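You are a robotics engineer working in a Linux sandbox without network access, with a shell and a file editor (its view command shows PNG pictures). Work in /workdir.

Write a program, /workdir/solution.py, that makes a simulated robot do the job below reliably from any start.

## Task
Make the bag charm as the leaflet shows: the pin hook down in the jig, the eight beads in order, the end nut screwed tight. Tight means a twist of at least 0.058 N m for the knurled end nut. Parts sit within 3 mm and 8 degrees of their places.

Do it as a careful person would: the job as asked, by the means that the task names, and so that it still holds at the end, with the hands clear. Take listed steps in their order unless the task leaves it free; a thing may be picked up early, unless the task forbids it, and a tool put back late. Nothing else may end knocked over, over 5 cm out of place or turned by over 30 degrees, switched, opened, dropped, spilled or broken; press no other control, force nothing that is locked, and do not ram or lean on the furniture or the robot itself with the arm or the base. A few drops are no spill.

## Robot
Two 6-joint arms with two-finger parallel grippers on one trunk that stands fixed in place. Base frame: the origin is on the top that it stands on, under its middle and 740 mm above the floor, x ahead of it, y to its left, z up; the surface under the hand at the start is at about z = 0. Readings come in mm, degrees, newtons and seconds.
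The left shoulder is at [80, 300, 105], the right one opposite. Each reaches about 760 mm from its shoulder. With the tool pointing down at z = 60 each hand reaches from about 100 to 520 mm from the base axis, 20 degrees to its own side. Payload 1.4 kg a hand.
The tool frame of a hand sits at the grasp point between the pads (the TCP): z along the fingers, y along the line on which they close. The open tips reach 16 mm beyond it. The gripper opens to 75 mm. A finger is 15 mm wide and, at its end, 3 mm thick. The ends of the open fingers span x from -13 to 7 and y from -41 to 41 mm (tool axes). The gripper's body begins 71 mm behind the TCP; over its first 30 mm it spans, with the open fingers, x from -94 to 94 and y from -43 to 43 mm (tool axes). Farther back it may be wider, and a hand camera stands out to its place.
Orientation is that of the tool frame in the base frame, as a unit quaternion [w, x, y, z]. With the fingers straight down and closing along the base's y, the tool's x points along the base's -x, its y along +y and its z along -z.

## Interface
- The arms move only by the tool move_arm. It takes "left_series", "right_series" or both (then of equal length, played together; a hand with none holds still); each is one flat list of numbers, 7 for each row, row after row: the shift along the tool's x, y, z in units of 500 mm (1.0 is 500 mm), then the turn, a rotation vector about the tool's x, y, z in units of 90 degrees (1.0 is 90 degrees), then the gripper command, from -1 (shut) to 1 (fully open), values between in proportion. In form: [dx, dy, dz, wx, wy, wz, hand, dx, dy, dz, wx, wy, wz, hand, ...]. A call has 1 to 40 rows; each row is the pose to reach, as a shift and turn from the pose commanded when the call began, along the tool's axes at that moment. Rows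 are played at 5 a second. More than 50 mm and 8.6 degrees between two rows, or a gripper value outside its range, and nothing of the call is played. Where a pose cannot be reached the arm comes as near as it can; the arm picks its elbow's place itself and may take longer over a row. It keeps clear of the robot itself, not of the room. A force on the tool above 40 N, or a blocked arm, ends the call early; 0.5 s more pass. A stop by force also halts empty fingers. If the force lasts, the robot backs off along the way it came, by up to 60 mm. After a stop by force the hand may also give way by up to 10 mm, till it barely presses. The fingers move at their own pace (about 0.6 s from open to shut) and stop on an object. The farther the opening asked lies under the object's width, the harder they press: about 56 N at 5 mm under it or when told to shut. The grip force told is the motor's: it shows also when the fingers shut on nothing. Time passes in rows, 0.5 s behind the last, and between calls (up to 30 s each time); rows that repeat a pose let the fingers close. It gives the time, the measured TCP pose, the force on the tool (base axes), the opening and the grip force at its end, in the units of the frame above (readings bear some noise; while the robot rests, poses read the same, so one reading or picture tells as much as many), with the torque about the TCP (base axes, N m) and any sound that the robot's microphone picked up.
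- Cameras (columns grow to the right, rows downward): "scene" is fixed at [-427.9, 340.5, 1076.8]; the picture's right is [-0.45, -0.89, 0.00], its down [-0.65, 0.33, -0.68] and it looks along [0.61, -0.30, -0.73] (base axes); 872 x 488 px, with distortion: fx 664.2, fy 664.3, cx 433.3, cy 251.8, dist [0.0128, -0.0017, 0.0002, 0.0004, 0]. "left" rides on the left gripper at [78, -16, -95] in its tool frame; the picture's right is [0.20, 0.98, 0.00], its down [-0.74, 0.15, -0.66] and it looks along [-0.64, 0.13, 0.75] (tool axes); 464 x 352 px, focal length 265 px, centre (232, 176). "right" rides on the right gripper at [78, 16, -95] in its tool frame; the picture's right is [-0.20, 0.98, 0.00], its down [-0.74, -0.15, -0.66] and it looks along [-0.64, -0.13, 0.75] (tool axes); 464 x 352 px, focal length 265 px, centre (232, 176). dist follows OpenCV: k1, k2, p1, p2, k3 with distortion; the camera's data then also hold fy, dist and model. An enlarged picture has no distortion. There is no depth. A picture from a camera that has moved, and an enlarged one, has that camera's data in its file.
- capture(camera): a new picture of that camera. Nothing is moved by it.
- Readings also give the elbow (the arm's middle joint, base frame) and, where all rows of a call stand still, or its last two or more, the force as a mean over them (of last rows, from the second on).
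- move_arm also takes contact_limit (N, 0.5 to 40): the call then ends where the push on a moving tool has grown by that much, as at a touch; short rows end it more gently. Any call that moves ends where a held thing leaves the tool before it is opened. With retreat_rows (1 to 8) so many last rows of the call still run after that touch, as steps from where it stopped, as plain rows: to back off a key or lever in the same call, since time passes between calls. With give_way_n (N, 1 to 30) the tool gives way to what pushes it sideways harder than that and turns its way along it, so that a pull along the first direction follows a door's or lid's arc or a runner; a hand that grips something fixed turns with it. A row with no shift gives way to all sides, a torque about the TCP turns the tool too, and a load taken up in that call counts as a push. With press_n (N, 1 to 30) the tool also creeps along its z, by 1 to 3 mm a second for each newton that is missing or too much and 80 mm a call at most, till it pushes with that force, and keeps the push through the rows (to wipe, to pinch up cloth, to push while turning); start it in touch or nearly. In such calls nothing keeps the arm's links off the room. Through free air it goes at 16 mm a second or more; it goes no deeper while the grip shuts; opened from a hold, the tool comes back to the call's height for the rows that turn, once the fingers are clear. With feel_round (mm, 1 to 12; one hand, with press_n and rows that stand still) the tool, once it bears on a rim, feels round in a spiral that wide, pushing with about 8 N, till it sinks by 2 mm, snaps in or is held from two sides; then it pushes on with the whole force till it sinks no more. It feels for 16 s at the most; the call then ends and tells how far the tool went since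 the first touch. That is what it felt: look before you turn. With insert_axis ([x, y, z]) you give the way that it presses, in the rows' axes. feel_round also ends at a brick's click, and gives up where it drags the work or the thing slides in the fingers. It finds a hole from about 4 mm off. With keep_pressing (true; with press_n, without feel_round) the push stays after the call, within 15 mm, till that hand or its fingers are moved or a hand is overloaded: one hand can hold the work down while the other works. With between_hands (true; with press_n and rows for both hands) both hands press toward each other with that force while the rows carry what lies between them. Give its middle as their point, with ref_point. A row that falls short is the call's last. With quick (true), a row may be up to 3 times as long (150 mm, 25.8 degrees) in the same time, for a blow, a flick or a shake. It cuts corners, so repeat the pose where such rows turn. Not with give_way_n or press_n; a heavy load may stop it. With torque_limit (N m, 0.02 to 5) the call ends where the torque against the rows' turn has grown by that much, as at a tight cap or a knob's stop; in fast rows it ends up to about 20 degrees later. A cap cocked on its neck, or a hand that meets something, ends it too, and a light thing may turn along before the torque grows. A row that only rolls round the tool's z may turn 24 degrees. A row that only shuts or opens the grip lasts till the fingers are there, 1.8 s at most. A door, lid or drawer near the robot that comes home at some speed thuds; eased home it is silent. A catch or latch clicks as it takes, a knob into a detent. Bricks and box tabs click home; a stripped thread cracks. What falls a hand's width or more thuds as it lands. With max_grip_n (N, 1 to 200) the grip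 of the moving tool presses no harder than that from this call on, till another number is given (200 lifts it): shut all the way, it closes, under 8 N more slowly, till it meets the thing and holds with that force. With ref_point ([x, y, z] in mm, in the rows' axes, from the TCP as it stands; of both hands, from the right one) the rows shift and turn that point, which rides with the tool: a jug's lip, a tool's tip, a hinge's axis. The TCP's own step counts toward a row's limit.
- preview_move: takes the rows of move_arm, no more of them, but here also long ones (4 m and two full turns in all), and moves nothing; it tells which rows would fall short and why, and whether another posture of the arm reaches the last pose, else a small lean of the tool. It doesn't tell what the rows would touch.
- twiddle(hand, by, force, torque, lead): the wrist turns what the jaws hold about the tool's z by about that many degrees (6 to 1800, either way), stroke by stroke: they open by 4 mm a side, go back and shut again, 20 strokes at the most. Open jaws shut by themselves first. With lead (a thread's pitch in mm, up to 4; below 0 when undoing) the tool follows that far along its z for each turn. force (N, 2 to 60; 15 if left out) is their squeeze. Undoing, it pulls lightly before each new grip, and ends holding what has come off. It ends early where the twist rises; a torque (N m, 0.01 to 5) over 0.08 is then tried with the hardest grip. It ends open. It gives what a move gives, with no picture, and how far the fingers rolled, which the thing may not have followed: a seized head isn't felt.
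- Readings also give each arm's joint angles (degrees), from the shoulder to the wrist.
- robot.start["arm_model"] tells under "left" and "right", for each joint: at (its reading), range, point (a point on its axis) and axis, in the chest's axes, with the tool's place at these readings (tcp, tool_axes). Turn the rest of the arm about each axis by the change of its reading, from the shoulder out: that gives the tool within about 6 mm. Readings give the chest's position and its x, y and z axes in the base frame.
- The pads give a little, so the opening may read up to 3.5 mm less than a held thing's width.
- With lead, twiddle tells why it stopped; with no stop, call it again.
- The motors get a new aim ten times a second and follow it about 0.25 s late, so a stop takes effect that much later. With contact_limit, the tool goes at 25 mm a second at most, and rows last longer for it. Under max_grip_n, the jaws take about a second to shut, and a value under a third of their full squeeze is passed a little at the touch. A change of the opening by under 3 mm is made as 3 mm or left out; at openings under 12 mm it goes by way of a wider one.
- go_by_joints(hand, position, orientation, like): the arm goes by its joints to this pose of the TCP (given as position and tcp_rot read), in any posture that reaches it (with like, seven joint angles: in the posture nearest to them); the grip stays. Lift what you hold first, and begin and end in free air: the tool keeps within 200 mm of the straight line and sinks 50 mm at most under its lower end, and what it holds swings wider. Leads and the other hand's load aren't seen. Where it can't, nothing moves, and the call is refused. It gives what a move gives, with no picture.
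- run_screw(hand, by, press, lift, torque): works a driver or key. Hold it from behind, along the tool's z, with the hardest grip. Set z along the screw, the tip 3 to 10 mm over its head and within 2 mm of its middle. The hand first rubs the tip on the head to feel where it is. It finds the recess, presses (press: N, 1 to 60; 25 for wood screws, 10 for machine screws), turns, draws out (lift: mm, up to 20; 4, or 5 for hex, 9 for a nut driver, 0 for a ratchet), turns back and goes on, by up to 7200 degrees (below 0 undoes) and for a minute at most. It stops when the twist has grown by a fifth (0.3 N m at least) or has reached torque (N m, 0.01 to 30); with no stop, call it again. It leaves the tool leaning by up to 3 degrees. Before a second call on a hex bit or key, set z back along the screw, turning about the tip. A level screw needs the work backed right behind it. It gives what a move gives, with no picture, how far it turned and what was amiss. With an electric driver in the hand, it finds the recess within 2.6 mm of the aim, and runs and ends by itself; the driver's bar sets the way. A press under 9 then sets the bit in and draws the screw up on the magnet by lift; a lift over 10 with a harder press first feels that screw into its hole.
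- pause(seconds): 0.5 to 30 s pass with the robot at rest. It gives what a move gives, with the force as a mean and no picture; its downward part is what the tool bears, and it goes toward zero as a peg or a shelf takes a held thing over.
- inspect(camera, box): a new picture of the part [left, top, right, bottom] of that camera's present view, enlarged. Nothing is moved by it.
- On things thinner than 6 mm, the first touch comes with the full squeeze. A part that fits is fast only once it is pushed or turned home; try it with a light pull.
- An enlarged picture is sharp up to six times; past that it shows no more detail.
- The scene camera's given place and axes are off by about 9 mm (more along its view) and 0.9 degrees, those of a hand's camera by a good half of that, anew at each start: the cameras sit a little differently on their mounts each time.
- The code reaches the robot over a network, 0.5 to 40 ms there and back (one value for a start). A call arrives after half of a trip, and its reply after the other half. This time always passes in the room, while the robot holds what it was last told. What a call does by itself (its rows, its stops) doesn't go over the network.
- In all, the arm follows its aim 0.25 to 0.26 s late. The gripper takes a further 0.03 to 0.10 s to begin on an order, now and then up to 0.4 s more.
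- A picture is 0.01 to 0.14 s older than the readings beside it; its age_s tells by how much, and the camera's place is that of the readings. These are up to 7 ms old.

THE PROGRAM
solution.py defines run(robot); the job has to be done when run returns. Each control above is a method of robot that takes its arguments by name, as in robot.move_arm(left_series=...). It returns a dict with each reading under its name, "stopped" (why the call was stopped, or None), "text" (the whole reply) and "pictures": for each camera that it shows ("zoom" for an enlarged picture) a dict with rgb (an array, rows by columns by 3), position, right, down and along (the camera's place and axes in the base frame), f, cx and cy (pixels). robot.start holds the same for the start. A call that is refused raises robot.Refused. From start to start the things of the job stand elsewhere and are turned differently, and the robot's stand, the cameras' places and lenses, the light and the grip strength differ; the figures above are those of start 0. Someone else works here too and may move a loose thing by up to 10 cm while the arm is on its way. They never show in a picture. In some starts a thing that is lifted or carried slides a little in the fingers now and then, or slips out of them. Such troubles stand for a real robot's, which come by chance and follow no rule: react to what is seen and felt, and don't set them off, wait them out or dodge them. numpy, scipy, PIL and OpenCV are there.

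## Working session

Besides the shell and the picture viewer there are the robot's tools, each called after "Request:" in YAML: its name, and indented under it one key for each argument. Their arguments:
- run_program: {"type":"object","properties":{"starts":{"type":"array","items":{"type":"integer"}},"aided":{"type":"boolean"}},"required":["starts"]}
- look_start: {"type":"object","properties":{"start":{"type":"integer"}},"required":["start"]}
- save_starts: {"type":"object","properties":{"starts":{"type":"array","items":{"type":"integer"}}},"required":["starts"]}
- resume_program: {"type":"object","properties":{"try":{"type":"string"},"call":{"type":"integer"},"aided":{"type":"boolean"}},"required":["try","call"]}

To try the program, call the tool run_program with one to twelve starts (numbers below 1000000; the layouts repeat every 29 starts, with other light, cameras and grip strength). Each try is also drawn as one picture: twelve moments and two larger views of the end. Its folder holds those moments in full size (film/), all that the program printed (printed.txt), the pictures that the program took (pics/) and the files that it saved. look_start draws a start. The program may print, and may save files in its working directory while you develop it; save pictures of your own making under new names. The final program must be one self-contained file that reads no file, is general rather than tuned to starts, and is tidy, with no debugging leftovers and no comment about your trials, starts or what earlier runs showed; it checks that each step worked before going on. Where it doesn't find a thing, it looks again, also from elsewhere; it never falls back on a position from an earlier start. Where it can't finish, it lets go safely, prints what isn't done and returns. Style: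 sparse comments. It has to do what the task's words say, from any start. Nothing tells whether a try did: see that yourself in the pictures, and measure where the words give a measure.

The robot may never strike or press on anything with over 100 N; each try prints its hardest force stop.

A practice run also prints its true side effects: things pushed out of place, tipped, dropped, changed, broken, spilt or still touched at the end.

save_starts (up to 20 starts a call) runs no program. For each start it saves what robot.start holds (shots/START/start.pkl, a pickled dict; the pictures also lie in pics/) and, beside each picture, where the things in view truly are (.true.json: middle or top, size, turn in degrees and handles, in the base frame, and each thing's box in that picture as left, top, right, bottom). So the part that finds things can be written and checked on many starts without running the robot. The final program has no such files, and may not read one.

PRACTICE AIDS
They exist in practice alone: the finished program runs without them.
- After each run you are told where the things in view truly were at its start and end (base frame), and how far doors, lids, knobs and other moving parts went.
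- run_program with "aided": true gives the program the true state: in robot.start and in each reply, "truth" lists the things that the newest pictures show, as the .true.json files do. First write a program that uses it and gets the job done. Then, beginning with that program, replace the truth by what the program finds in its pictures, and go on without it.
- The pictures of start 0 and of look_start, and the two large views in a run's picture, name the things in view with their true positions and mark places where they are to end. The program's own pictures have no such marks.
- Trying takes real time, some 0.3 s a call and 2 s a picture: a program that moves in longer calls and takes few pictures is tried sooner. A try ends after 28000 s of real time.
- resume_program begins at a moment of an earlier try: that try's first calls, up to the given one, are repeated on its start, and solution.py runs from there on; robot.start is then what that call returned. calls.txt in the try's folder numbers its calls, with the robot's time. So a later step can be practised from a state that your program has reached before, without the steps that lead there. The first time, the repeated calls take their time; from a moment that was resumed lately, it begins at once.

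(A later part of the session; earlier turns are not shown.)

Request:
run_program:
  starts: [2034,2063,2092,2121,2150,2179]
  aided: true

```text
start 2034: the program ran to its end; ended at 331 s after 274 calls; force stops 0; side effects: none; picture: runs/063_start2034/film.png
truly, at the start (base frame, mm): charm pin middle [428.0, -34.0, 22.0], turned -2.0 degrees; gold disc bead middle [241.0, 207.0, 5.0], turned -151.0 degrees; teal barrel bead middle [405.0, 166.0, 10.0], turned 170.0 degrees; large orange bead middle [134.0, -11.0, 12.0], turned 4.0 degrees; white round bead middle [373.0, 95.0, 9.0], turned 38.0 degrees; purple cube bead middle [172.0, 104.0, 9.0], turned 148.0 degrees; teal barrel bead middle [304.0, 300.0, 20.0], turned -38.0 degrees; gold disc bead middle [291.0, -139.0, 16.0], turned -95.0 degrees; knurled end nut middle [251.0, 47.0, 8.0], turned 66.0 degrees; bead board middle [345.0, 335.0, 8.0], turned -88.0 degrees; black barrel bead middle [315.0, 334.0, 20.0], turned -88.0 degrees; green cube bead middle [373.0, 391.0, 19.0], turned -88.0 degrees; leaflet middle [614.0, 163.0, 133.0], turned -91.0 degrees; pink round bead middle [345.0, -79.0, 19.0], turned -82.0 degrees; bead board middle [316.0, -83.0, 8.0], turned -82.0 degrees; pin rest middle [428.0, -37.0, 13.0], turned -92.0 degrees
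truly, at the end (base frame, mm): charm pin middle [280.0, 150.0, 93.0], turned -90.0 degrees; gold disc bead middle [241.0, 207.0, 5.0], turned -151.0 degrees; teal barrel bead middle [405.0, 166.0, 10.0], turned 170.0 degrees; white round bead middle [203.0, 403.0, 9.0], turned 9.0 degrees; large orange bead middle [134.0, -11.0, 12.0], turned 4.0 degrees; white round bead middle [373.0, 95.0, 9.0], turned 38.0 degrees; purple cube bead middle [172.0, 104.0, 9.0], turned 148.0 degrees; teal barrel bead middle [304.0, 300.0, 20.0], turned -38.0 degrees; gold disc bead middle [168.0, -111.0, 5.0], turned -83.0 degrees; knurled end nut middle [251.0, 47.0, 8.0], turned 66.0 degrees; black barrel bead middle [315.0, 334.0, 20.0], turned -88.0 degrees; green cube bead middle [373.0, 391.0, 19.0], turned -88.0 degrees; bead board middle [345.0, 335.0, 8.0], turned -88.0 degrees; bead board middle [323.0, -97.0, 8.0], turned -89.0 degrees

start 2063: the program ran to its end; ended at 295 s after 251 calls; force stops 0; side effects: none; picture: runs/063_start2063/film.png
truly, at the start (base frame, mm): charm pin middle [428.0, -34.0, 22.0], turned -2.0 degrees; gold disc bead middle [241.0, 207.0, 5.0], turned -151.0 degrees; teal barrel bead middle [405.0, 166.0, 10.0], turned 170.0 degrees; white round bead middle [203.0, 403.0, 9.0], turned 9.0 degrees; large orange bead middle [134.0, -11.0, 12.0], turned 4.0 degrees; white round bead middle [373.0, 95.0, 9.0], turned 38.0 degrees; purple cube bead middle [172.0, 104.0, 9.0], turned 148.0 degrees; teal barrel bead middle [304.0, 300.0, 20.0], turned -38.0 degrees; gold disc bead middle [291.0, -139.0, 16.0], turned -95.0 degrees; knurled end nut middle [251.0, 47.0, 8.0], turned 66.0 degrees; bead board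 middle [345.0, 335.0, 8.0], turned -88.0 degrees; black barrel bead middle [315.0, 334.0, 20.0], turned -88.0 degrees; green cube bead middle [373.0, 391.0, 19.0], turned -88.0 degrees; leaflet middle [614.0, 163.0, 133.0], turned -91.0 degrees; pink round bead middle [345.0, -79.0, 19.0], turned -82.0 degrees; bead board middle [316.0, -83.0, 8.0], turned -82.0 degrees
truly, at the end (base frame, mm): charm pin middle [280.0, 150.0, 93.0], turned -90.0 degrees; gold disc bead middle [241.0, 207.0, 5.0], turned -151.0 degrees; teal barrel bead middle [405.0, 166.0, 10.0], turned 170.0 degrees; white round bead middle [203.0, 403.0, 9.0], turned 9.0 degrees; large orange bead middle [134.0, -11.0, 12.0], turned 4.0 degrees; white round bead middle [373.0, 95.0, 9.0], turned 38.0 degrees; purple cube bead middle [172.0, 104.0, 9.0], turned 148.0 degrees; teal barrel bead middle [304.0, 300.0, 20.0], turned -38.0 degrees; gold disc bead middle [318.0, 513.0, 5.0], turned -114.0 degrees; knurled end nut middle [251.0, 47.0, 8.0], turned 66.0 degrees; black barrel bead middle [315.0, 334.0, 20.0], turned -88.0 degrees; green cube bead middle [373.0, 391.0, 19.0], turned -88.0 degrees; bead board middle [345.0, 335.0, 8.0], turned -88.0 degrees

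start 2092: the program ran to its end; ended at 390 s after 353 calls; force stops 0; side effects: none; picture: runs/063_start2092/film.png
truly, at the start (base frame, mm): charm pin middle [428.0, -34.0, 22.0], turned -2.0 degrees; gold disc bead middle [241.0, 207.0, 5.0], turned -151.0 degrees; teal barrel bead middle [405.0, 166.0, 10.0], turned 170.0 degrees; white round bead middle [203.0, 403.0, 9.0], turned 9.0 degrees; large orange bead middle [134.0, -11.0, 12.0], turned 4.0 degrees; white round bead middle [373.0, 95.0, 9.0], turned 38.0 degrees; purple cube bead middle [172.0, 104.0, 9.0], turned 148.0 degrees; teal barrel bead middle [304.0, 300.0, 20.0], turned -38.0 degrees; gold disc bead middle [291.0, -139.0, 16.0], turned -95.0 degrees; knurled end nut middle [251.0, 47.0, 8.0], turned 66.0 degrees; bead board middle [345.0, 335.0, 8.0], turned -88.0 degrees; black barrel bead middle [315.0, 334.0, 20.0], turned -88.0 degrees; green cube bead middle [373.0, 391.0, 19.0], turned -88.0 degrees; leaflet middle [614.0, 163.0, 133.0], turned -91.0 degrees; pink round bead middle [345.0, -79.0, 19.0], turned -82.0 degrees; bead board middle [316.0, -83.0, 8.0], turned -82.0 degrees
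truly, at the end (base frame, mm): charm pin middle [280.0, 150.0, 93.0], turned -90.0 degrees; gold disc bead middle [241.0, 207.0, 5.0], turned -151.0 degrees; teal barrel bead middle [405.0, 166.0, 10.0], turned 170.0 degrees; white round bead middle [203.0, 403.0, 9.0], turned 9.0 degrees; large orange bead middle [134.0, -11.0, 12.0], turned 4.0 degrees; white round bead middle [373.0, 95.0, 9.0], turned 38.0 degrees; purple cube bead middle [172.0, 104.0, 9.0], turned 148.0 degrees; teal barrel bead middle [304.0, 300.0, 20.0], turned -38.0 degrees; gold disc bead middle [273.0, -266.0, 5.0], turned 100.0 degrees; knurled end nut middle [251.0, 47.0, 8.0], turned 66.0 degrees; black barrel bead middle [315.0, 334.0, 20.0], turned -88.0 degrees; green cube bead middle [373.0, 391.0, 19.0], turned -88.0 degrees; bead board middle [345.0, 335.0, 8.0], turned -88.0 degrees; bead board middle [323.0, -96.0, 8.0], turned -90.0 degrees

start 2121: the program ran to its end; ended at 241 s after 217 calls; force stops 0; side effects: none; picture: runs/063_start2121/film.png
truly, at the start (base frame, mm): charm pin middle [428.0, -34.0, 22.0], turned -2.0 degrees; gold disc bead middle [241.0, 207.0, 5.0], turned -151.0 degrees; teal barrel bead middle [405.0, 166.0, 10.0], turned 170.0 degrees; large orange bead middle [134.0, -11.0, 12.0], turned 4.0 degrees; white round bead middle [373.0, 95.0, 9.0], turned 38.0 degrees; purple cube bead middle [172.0, 104.0, 9.0], turned 148.0 degrees; teal barrel bead middle [304.0, 300.0, 20.0], turned -38.0 degrees; gold disc bead middle [291.0, -139.0, 16.0], turned -95.0 degrees; knurled end nut middle [251.0, 47.0, 8.0], turned 66.0 degrees; bead board middle [345.0, 335.0, 8.0], turned -88.0 degrees; black barrel bead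 middle [315.0, 334.0, 20.0], turned -88.0 degrees; green cube bead middle [373.0, 391.0, 19.0], turned -88.0 degrees; leaflet middle [614.0, 163.0, 133.0], turned -91.0 degrees; pink round bead middle [345.0, -79.0, 19.0], turned -82.0 degrees; bead board middle [316.0, -83.0, 8.0], turned -82.0 degrees; pin rest middle [428.0, -37.0, 13.0], turned -92.0 degrees
truly, at the end (base frame, mm): charm pin middle [282.0, 155.0, 93.0], turned -90.0 degrees; gold disc bead middle [241.0, 207.0, 5.0], turned -151.0 degrees; teal barrel bead middle [405.0, 166.0, 10.0], turned 170.0 degrees; white round bead middle [203.0, 403.0, 9.0], turned 9.0 degrees; large orange bead middle [134.0, -11.0, 12.0], turned 4.0 degrees; white round bead middle [373.0, 95.0, 9.0], turned 38.0 degrees; purple cube bead middle [172.0, 104.0, 9.0], turned 148.0 degrees; teal barrel bead middle [304.0, 300.0, 20.0], turned -38.0 degrees; gold disc bead middle [306.0, -132.0, 16.0], turned -123.0 degrees; knurled end nut middle [251.0, 47.0, 8.0], turned 66.0 degrees; bead board middle [329.0, -77.0, 8.0], turned -83.0 degrees; pink round bead middle [359.0, -73.0, 19.0], turned -85.0 degrees; pin rest middle [428.0, -37.0, 13.0], turned -92.0 degrees; leaflet middle [614.0, 163.0, 133.0], turned -91.0 degrees
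FAILED stopped in row 8 (left hand): the arm was blocked; the commanded pose is now the measured one

start 2150: the program ran to its end; ended at 293 s after 249 calls; force stops 0; side effects: none; picture: runs/063_start2150/film.png
truly, at the start (base frame, mm): charm pin middle [428.0, -34.0, 22.0], turned -2.0 degrees; gold disc bead middle [241.0, 207.0, 5.0], turned -151.0 degrees; teal barrel bead middle [405.0, 166.0, 10.0], turned 170.0 degrees; white round bead middle [203.0, 403.0, 9.0], turned 9.0 degrees; large orange bead middle [134.0, -11.0, 12.0], turned 4.0 degrees; white round bead middle [373.0, 95.0, 9.0], turned 38.0 degrees; purple cube bead middle [172.0, 104.0, 9.0], turned 148.0 degrees; teal barrel bead middle [304.0, 300.0, 20.0], turned -38.0 degrees; gold disc bead middle [291.0, -139.0, 16.0], turned -95.0 degrees; knurled end nut middle [251.0, 47.0, 8.0], turned 66.0 degrees; bead board middle [345.0, 335.0, 8.0], turned -88.0 degrees; black barrel bead middle [315.0, 334.0, 20.0], turned -88.0 degrees; green cube bead middle [373.0, 391.0, 19.0], turned -88.0 degrees; leaflet middle [614.0, 163.0, 133.0], turned -91.0 degrees; pink round bead middle [345.0, -79.0, 19.0], turned -82.0 degrees; bead board middle [316.0, -83.0, 8.0], turned -82.0 degrees
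truly, at the end (base frame, mm): charm pin middle [280.0, 150.0, 93.0], turned -90.0 degrees; gold disc bead middle [241.0, 207.0, 5.0], turned -151.0 degrees; teal barrel bead middle [405.0, 166.0, 10.0], turned 170.0 degrees; white round bead middle [203.0, 403.0, 9.0], turned 9.0 degrees; large orange bead middle [134.0, -11.0, 12.0], turned 4.0 degrees; white round bead middle [373.0, 95.0, 9.0], turned 38.0 degrees; purple cube bead middle [172.0, 104.0, 9.0], turned 148.0 degrees; teal barrel bead middle [304.0, 300.0, 20.0], turned -38.0 degrees; gold disc bead middle [321.0, 513.0, 5.0], turned -114.0 degrees; knurled end nut middle [251.0, 47.0, 8.0], turned 66.0 degrees; black barrel bead middle [315.0, 334.0, 20.0], turned -88.0 degrees; green cube bead middle [373.0, 391.0, 19.0], turned -88.0 degrees; bead board middle [345.0, 335.0, 8.0], turned -88.0 degrees

start 2179: the program ran to its end; ended at 293 s after 249 calls; force stops 0; side effects: none; picture: runs/063_start2179/film.png
truly, at the start (base frame, mm): charm pin middle [428.0, -34.0, 22.0], turned -2.0 degrees; gold disc bead middle [241.0, 207.0, 5.0], turned -151.0 degrees; teal barrel bead middle [405.0, 166.0, 10.0], turned 170.0 degrees; white round bead middle [203.0, 403.0, 9.0], turned 9.0 degrees; large orange bead middle [134.0, -11.0, 12.0], turned 4.0 degrees; white round bead middle [373.0, 95.0, 9.0], turned 38.0 degrees; purple cube bead middle [172.0, 104.0, 9.0], turned 148.0 degrees; teal barrel bead middle [304.0, 300.0, 20.0], turned -38.0 degrees; gold disc bead middle [291.0, -139.0, 16.0], turned -95.0 degrees; knurled end nut middle [251.0, 47.0, 8.0], turned 66.0 degrees; bead board middle [345.0, 335.0, 8.0], turned -88.0 degrees; black barrel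 bead middle [315.0, 334.0, 20.0], turned -88.0 degrees; green cube bead middle [373.0, 391.0, 19.0], turned -88.0 degrees; leaflet middle [614.0, 163.0, 133.0], turned -91.0 degrees; pink round bead middle [345.0, -79.0, 19.0], turned -82.0 degrees; bead board middle [316.0, -83.0, 8.0], turned -82.0 degrees
truly, at the end (base frame, mm): charm pin middle [280.0, 150.0, 93.0], turned -90.0 degrees; gold disc bead middle [241.0, 207.0, 5.0], turned -151.0 degrees; teal barrel bead middle [405.0, 166.0, 10.0], turned 170.0 degrees; white round bead middle [203.0, 403.0, 9.0], turned 9.0 degrees; large orange bead middle [134.0, -11.0, 12.0], turned 4.0 degrees; white round bead middle [373.0, 95.0, 9.0], turned 38.0 degrees; purple cube bead middle [172.0, 104.0, 9.0], turned 148.0 degrees; teal barrel bead middle [304.0, 300.0, 20.0], turned -38.0 degrees; gold disc bead middle [319.0, 514.0, 5.0], turned -4.0 degrees; knurled end nut middle [251.0, 47.0, 8.0], turned 66.0 degrees; black barrel bead middle [315.0, 334.0, 20.0], turned -88.0 degrees; green cube bead middle [373.0, 391.0, 19.0], turned -88.0 degrees; bead board middle [345.0, 335.0, 8.0], turned -88.0 degrees
```

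```bash
cd /workdir && cp tmp/final_v2.py solution.py; for d in runs/063_start*; do echo "== $d"; grep -E "BOARD" $d/out.txt | sed -e 's/  */ /g' | cut -c1-150; done; echo; tail -40 runs/063_start2121/out.txt | sed -e 's/  */ /g' | cut -c1-260
```

```text
== runs/063_start2034
 315 c190 BOARD before [316 -83 8] y-82 t0
 402 c215 BOARD [325 -94 9] y-87 t1 tip [ 287. -111. 9.] F [0.1, 10.5, 27.7] bead [ 298. -145. 18.] F [0.2, -2.4, -4.7]
 416 c220 BOARD [325 -95 9] y-88 t1 tip [ 287. -111. 9.] F [0.1, 10.5, 27.7] bead [ 297. -145. 19.] F [0.1, -1.8, -2.0]
 430 c225 BOARD [324 -95 10] y-88 t1 tip [ 287. -111. 9.] F [0.1, 10.5, 27.7] bead [ 296. -145. 21.] F [-2.0, -2.7, -3.3]
 447 c230 BOARD [324 -96 10] y-88 t2 tip [ 287. -111. 9.] F [0.1, 10.5, 27.7] bead [ 295. -145. 22.] F [-2.5, -2.6, -4.0]
 462 c235 BOARD [323 -97 11] y-88 t2 tip [ 287. -111. 9.] F [0.1, 10.5, 27.7] bead [ 295. -146. 23.] F [0.4, -4.2, -4.8]
 476 c240 BOARD [323 -97 11] y-88 t2 tip [ 287. -111. 9.] F [0.1, 10.5, 27.7] bead [ 295. -146. 24.] F [-1.6, -2.5, -3.8]
 492 c245 BOARD [323 -98 11] y-89 t2 tip [ 287. -111. 9.] F [0.1, 10.5, 27.7] bead [ 294. -147. 25.] F [-2.3, -2.7, -4.4]
 508 c250 BOARD [323 -98 11] y-88 t2 tip [ 287. -111. 9.] F [0.1, 10.5, 27.7] bead [ 295. -147. 26.] F [-1.8, -3.9, -3.1]
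 524 c255 BOARD [323 -99 12] y-88 t3 tip [ 287. -111. 9.] F [0.1, 10.5, 27.7] bead [ 295. -147. 27.] F [-2.0, -3.8, -5.7]
 536 c259 BOARD [324 -99 8] y-88 t0 tip [ 287. -111. 9.] F [0.1, 10.5, 27.7] bead [ 294. -136. 41.] F [-1.7, 1.0, 0.3]
 559 c274 BOARD after [323 -97 8] y-89 t0
== runs/063_start2063
 315 c179 BOARD before [316 -83 8] y-82 t0
 382 c205 BOARD [311 -75 8] y-81 t0 tip [ 314. -117. 8.] F [8.5, -19.2, 28.6] bead [ 290. -128. 19.] F [0.1, -0.9, -2.7]
 390 c210 BOARD [310 -74 8] y-81 t0 tip [ 314. -117. 8.] F [8.5, -19.2, 28.6] bead [ 290. -128. 19.] F [-0.9, -0.3, -3.4]
 399 c215 BOARD [310 -74 8] y-81 t0 tip [ 314. -117. 8.] F [8.5, -19.2, 28.6] bead [ 289. -127. 20.] F [0.6, -1.3, -5.2]
 408 c220 BOARD [310 -73 8] y-81 t0 tip [ 314. -117. 8.] F [8.5, -19.2, 28.6] bead [ 289. -127. 21.] F [2.2, -2.3, -4.1]
 416 c225 BOARD [309 -72 8] y-81 t0 tip [ 314. -117. 8.] F [8.5, -19.2, 28.6] bead [ 288. -127. 21.] F [0.9, -2.1, -6.5]
 424 c230 BOARD [309 -72 8] y-81 t0 tip [ 314. -117. 8.] F [8.5, -19.2, 28.6] bead [ 288. -126. 22.] F [0.2, -2.4, -7.4]
 432 c235 BOARD [308 -71 8] y-81 t0 tip [ 314. -117. 8.] F [8.5, -19.2, 28.6] bead [ 294. -135. 37.] F [0.5, -2.8, -0.1]
 470 c251 BOARD after ?
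== runs/063_start2092
 455 c277 BOARD before [316 -83 8] y-82 t0
 524 c300 BOARD [323 -94 10] y-89 t1 tip [ 286. -107. 10.] F [1.9, 9.2, 23.8] bead [ 294. -144. 18.] F [-2.3, -0.3, -4.1]
 540 c305 BOARD [323 -95 10] y-89 t1 tip [ 286. -107. 10.] F [1.9, 9.2, 23.8] bead [ 294. -144. 18.] F [-2.3, -0.8, -5.2]
 555 c310 BOARD [323 -96 11] y-89 t2 tip [ 286. -107. 10.] F [1.9, 9.2, 23.8] bead [ 293. -145. 20.] F [-0.4, -0.5, -5.6]
 571 c315 BOARD [323 -97 11] y-89 t2 tip [ 286. -107. 10.] F [1.9, 9.2, 23.8] bead [ 293. -145. 21.] F [0.0, -2.1, -3.9]
 585 c320 BOARD [323 -97 11] y-89 t2 tip [ 286. -107. 10.] F [1.9, 9.2, 23.8] bead [ 293. -145. 21.] F [-2.1, -3.3, -3.9]
 600 c325 BOARD [323 -98 11] y-90 t2 tip [ 286. -107. 10.] F [1.9, 9.2, 23.8] bead [ 293. -146. 23.] F [-2.1, -1.9, -5.7]
 616 c330 BOARD [323 -98 11] y-89 t2 tip [ 286. -107. 10.] F [1.9, 9.2, 23.8] bead [ 294. -146. 24.] F [-2.3, -1.1, -3.1]
 630 c335 BOARD [323 -99 12] y-89 t2 tip [ 286. -107. 10.] F [1.9, 9.2, 23.8] bead [ 294. -146. 25.] F [-2.6, -2.5, -4.3]
 642 c339 BOARD [324 -99 8] y-89 t0 tip [ 286. -107. 10.] F [1.9, 9.2, 23.8] bead [ 293. -136. 40.] F [0.3, -0.2, -2.6]
 672 c353 BOARD after [323 -96 8] y-90 t0
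== runs/063_start2121
 311 c184 BOARD before [316 -83 8] y-82 t0
== runs/063_start2150
 288 c174 BOARD before [316 -83 8] y-82 t0
 354 c200 BOARD [311 -73 8] y-81 t0 tip [ 313. -116. 9.] F [6.7, -18.4, 28.3] bead [ 287. -130. 18.] F [0.2, -0.7, -4.7]
 362 c205 BOARD [310 -73 8] y-81 t0 tip [ 313. -116. 9.] F [6.7, -18.4, 28.3] bead [ 287. -129. 19.] F [0.2, -2.2, -6.0]
 370 c210 BOARD [310 -72 8] y-81 t0 tip [ 313. -116. 9.] F [6.7, -18.4, 28.3] bead [ 286. -128. 19.] F [0.5, 2.9, -6.2]
 378 c215 BOARD [309 -72 8] y-81 t0 tip [ 313. -116. 9.] F [6.7, -18.4, 28.3] bead [ 286. -128. 19.] F [-0.4, -1.0, -5.4]
 386 c220 BOARD [309 -71 8] y-81 t0 tip [ 313. -116. 9.] F [6.7, -18.4, 28.3] bead [ 286. -128. 20.] F [0.6, 0.3, -6.5]
 393 c225 BOARD [309 -71 8] y-81 t0 tip [ 313. -116. 9.] F [6.7, -18.4, 28.3] bead [ 285. -127. 21.] F [1.6, -2.6, -6.7]
 401 c230 BOARD [308 -70 8] y-81 t0 tip [ 313. -116. 9.] F [6.7, -18.4, 28.3] bead [ 292. -136. 36.] F [0.4, -1.5, -0.9]
 405 c233 BOARD [308 -70 8] y-81 t0 tip [ 313. -116. 9.] F [6.7, -18.4, 28.3] bead [ 293. -136. 39.] F [-1.3, -3.6, 0.2]
 436 c249 BOARD after ?
== runs/063_start2179
 299 c175 BOARD before [316 -83 8] y-82 t0
 375 c200 BOARD [325 -76 8] y-87 t0 tip [ 320. -147. 10.] F [-3.4, -12.8, 19.8] bead [ 298. -130. 19.] F [4.3, -3.6, -3.0]
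 388 c205 BOARD [325 -76 8] y-87 t0 tip [ 320. -147. 10.] F [-3.4, -12.8, 19.8] bead [ 298. -130. 19.] F [3.4, -2.6, -4.4]
 400 c210 BOARD [325 -76 8] y-87 t0 tip [ 320. -147. 10.] F [-3.4, -12.8, 19.8] bead [ 298. -129. 20.] F [3.1, -1.8, -5.1]
 413 c215 BOARD [326 -76 8] y-87 t0 tip [ 320. -147. 10.] F [-3.4, -12.8, 19.8] bead [ 299. -129. 21.] F [5.3, -3.8, -4.5]
 425 c220 BOARD [337 -79 8] y-96 t0 tip [ 320. -147. 10.] F [-3.4, -12.8, 19.8] bead [ 301. -128. 21.] F [7.2, -4.2, -4.4]
 438 c225 BOARD [331 -78 8] y-89 t0 tip [ 320. -147. 10.] F [-3.4, -12.8, 19.8] bead [ 301. -130. 22.] F [5.2, -4.4, -5.6]
 451 c230 BOARD [330 -77 8] y-88 t0 tip [ 320. -147. 10.] F [-3.4, -12.8, 19.8] bead [ 302. -130. 23.] F [6.9, -5.6, -6.5]
 462 c234 BOARD [330 -76 8] y-90 t0 tip [ 320. -147. 10.] F [-3.4, -12.8, 19.8] bead [ 296. -138. 41.] F [5.0, -3.1, -0.3]
 487 c249 BOARD after ?

 389 c211 TEXT move_arm stops so far: 1
 390 c212 TEXT pause stops so far: 1
 390 c212 STRAYED left 29.3 mm 9.2 deg rows 5 [-47.54 63.38 30.33 80.13 28.6 -72.13] [-47.6 62.82 30.99 87.02 33.23 -73.76]
 391 c213 TEXT move_arm stops so far: 1
 392 c214 TEXT pause stops so far: 1
 392 c214 STRAYED right 23.0 mm 5.1 deg rows 3 [ 0.34 1.68 140.07 26.9 -35.63 105.9 ] [ 1.28 1.92 140.95 30.65 -33.51 105.03]
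 394 c216 TEXT move_arm stops so far: 1
 395 c217 TEXT pause stops so far: 1
 395 c217 STRAYED right 10.7 mm 5.6 deg rows 9 [-13.9 -4.35 128.05 60.82 -39.53 85.18] [-11.32 -5.92 128.87 59.24 -34.26 89.8 ]
 395 c217 take(grasp(left hp[-1.5 0. 14. ] axis[ 0.57 0. -0.82] open34) ([314.73 -80.96 -0.02],arr)) TROUBLE stopped in row 8 (left hand): the arm was blocked; the commanded pose is now the measured one
 395 c217 restage(gold@[ 291.6 -135.9 14.5] z[-0. 0. 1.]) TROUBLE stopped in row 8 (left hand): the arm was blocked; the commanded pose is now the measured one
 395 c217 Traceback (most recent call last):
 File "solution.py", line 3121, in run
 try: globals().get('experiment',finish)(b)
 ~~~~~~~~~~~~~~~~~~~~~~~~~~~~~~~~~~^^^
 File "solution.py", line 3141, in experiment
 examine(b,part); restage(b,part)
 ~~~~~~~^^^^^^^^
 File "solution.py", line 3030, in traced
 try: r = fn(*a, **k); say(pad + head, '->', brief(r)); return r
 ~~^^^^^^^^^
 File "solution.py", line 2653, in restage
 take(bench, grasp, board)
 ~~~~^^^^^^^^^^^^^^^^^^^^^
 File "solution.py", line 3030, in traced
 try: r = fn(*a, **k); say(pad + head, '->', brief(r)); return r
 ~~^^^^^^^^^
 File "solution.py", line 2293, in take
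 pull_off(bench, grasp, board, *prop[1:])
 ~~~~~~~~^^^^^^^^^^^^^^^^^^^^^^^^^^^^^^^^
 File "solution.py", line 2259, in pull_off
 arm.play(arm.reach(*grasp.tool(place + rise * UP, to_and_fro))[0])
 ~~~~~~~~^^^^^^^^^^^^^^^^^^^^^^^^^^^^^^^^^^^^^^^^^^^^^^^^^^^^^^^^^^
 File "solution.py", line 3041, in logged_play
 why = _play(self, joints, *a, **k); p, R = self.read_pose()
 File "solution.py", line 373, in play
 raise Trouble(why or "the arm did not get to a pose")
<run_path>.Trouble: stopped in row 8 (left hand): the arm was blocked; the commanded pose is now the measured one

 395 c217 END rss 435.364 cpu 69.350789328
```

View /workdir/runs/063_start2121/film.png

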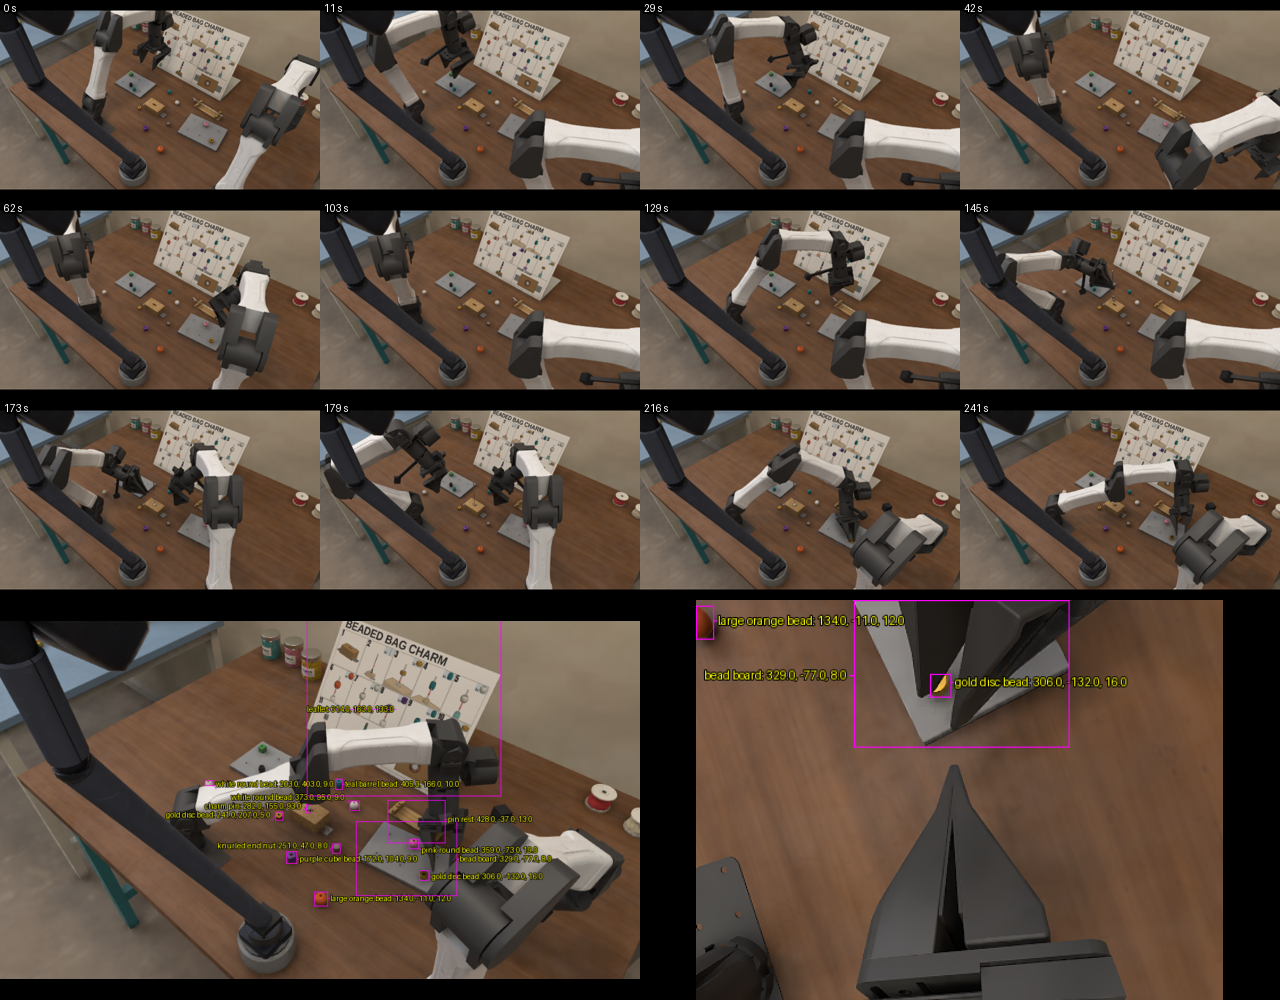

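```bash
cd /workdir && ls src tmp | head -150 && wc -l src/*.py
```

```text
src:
arm.py
calib.py
dev.py
devlib.py
entry.py
exp1.py
exp10.py
exp11.py
exp12.py
exp13.py
exp14.py
exp15.py
exp16.py
exp17.py
exp18.py
exp19.py
exp2.py
exp3.py
exp4.py
exp5.py
exp6.py
exp7.py
exp8.py
exp9.py
exp_peg.py
exp_tight.py
find.py
full.py
job.py
kin.py
kin0.py
plan.py
scene.py
shapes.py
survey.py
vision.py
world.py

tmp:
a.png
a.txt
b.png
b.txt
beside.pkl
cal0.pkl
cal11.pkl
cal15.pkl
cal17.pkl
cal21.pkl
cal25.pkl
cal26.pkl
cal3.pkl
cal5.pkl
cal8.pkl
calib.py
cases.pkl
chk.sh
d7.pkl
ds.py
e1.py
e2.py
e3.py
e50.py
e51.py
e52.py
e53.py
ed.py
final.py
final_v1.py
final_v2.py
k.py
last.py
lastv.py
lay.py
lib.py
lib_old.py
m0.jpg
m1.jpg
m2.jpg
m3.jpg
m4.jpg
o.png
o1.txt
o2.png
o2.txt
o_a.txt
o_b.txt
p1.txt
p2.txt
rects.pkl
resume.py
seg.sh
show.py
src_v1
src_v10
src_v11
src_v12
src_v2
src_v3
src_v4
src_v5
src_v6
src_v7
src_v9
stance.pkl
state.py
sum.sh
t1.py
t10.py
t11.py
t12.py
t13.py
t14.py
t15.py
t16.py
t17.py
t2.py
t20.py
t21.py
t22.py
t23.py
t24.py
t25.py
t3.py
t30.py
t31.py
t32.py
t33.py
t34.py
t35.py
t36.py
t37.py
t38.py
t39.py
t4.py
t40.py
t41.py
t42.py
t43.py
t44.py
t45.py
t46.py
t47.py
t48.py
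t49.py
t5.py
t50.py
t51.py
t52.py
   194 src/arm.py
   114 src/calib.py
   105 src/dev.py
    37 src/devlib.py
     4 src/entry.py
    48 src/exp1.py
    29 src/exp10.py
    39 src/exp11.py
    32 src/exp12.py
    26 src/exp13.py
    14 src/exp14.py
    22 src/exp15.py
    13 src/exp16.py
    13 src/exp17.py
    19 src/exp18.py
    15 src/exp19.py
    23 src/exp2.py
    37 src/exp3.py
    24 src/exp4.py
    26 src/exp5.py
    24 src/exp6.py
    16 src/exp7.py
    25 src/exp8.py
    38 src/exp9.py
    19 src/exp_peg.py
    18 src/exp_tight.py
   295 src/find.py
    61 src/full.py
   740 src/job.py
   157 src/kin.py
    91 src/kin0.py
   296 src/plan.py
   340 src/scene.py
   328 src/shapes.py
   127 src/survey.py
   269 src/vision.py
    98 src/world.py
  3776 total
```

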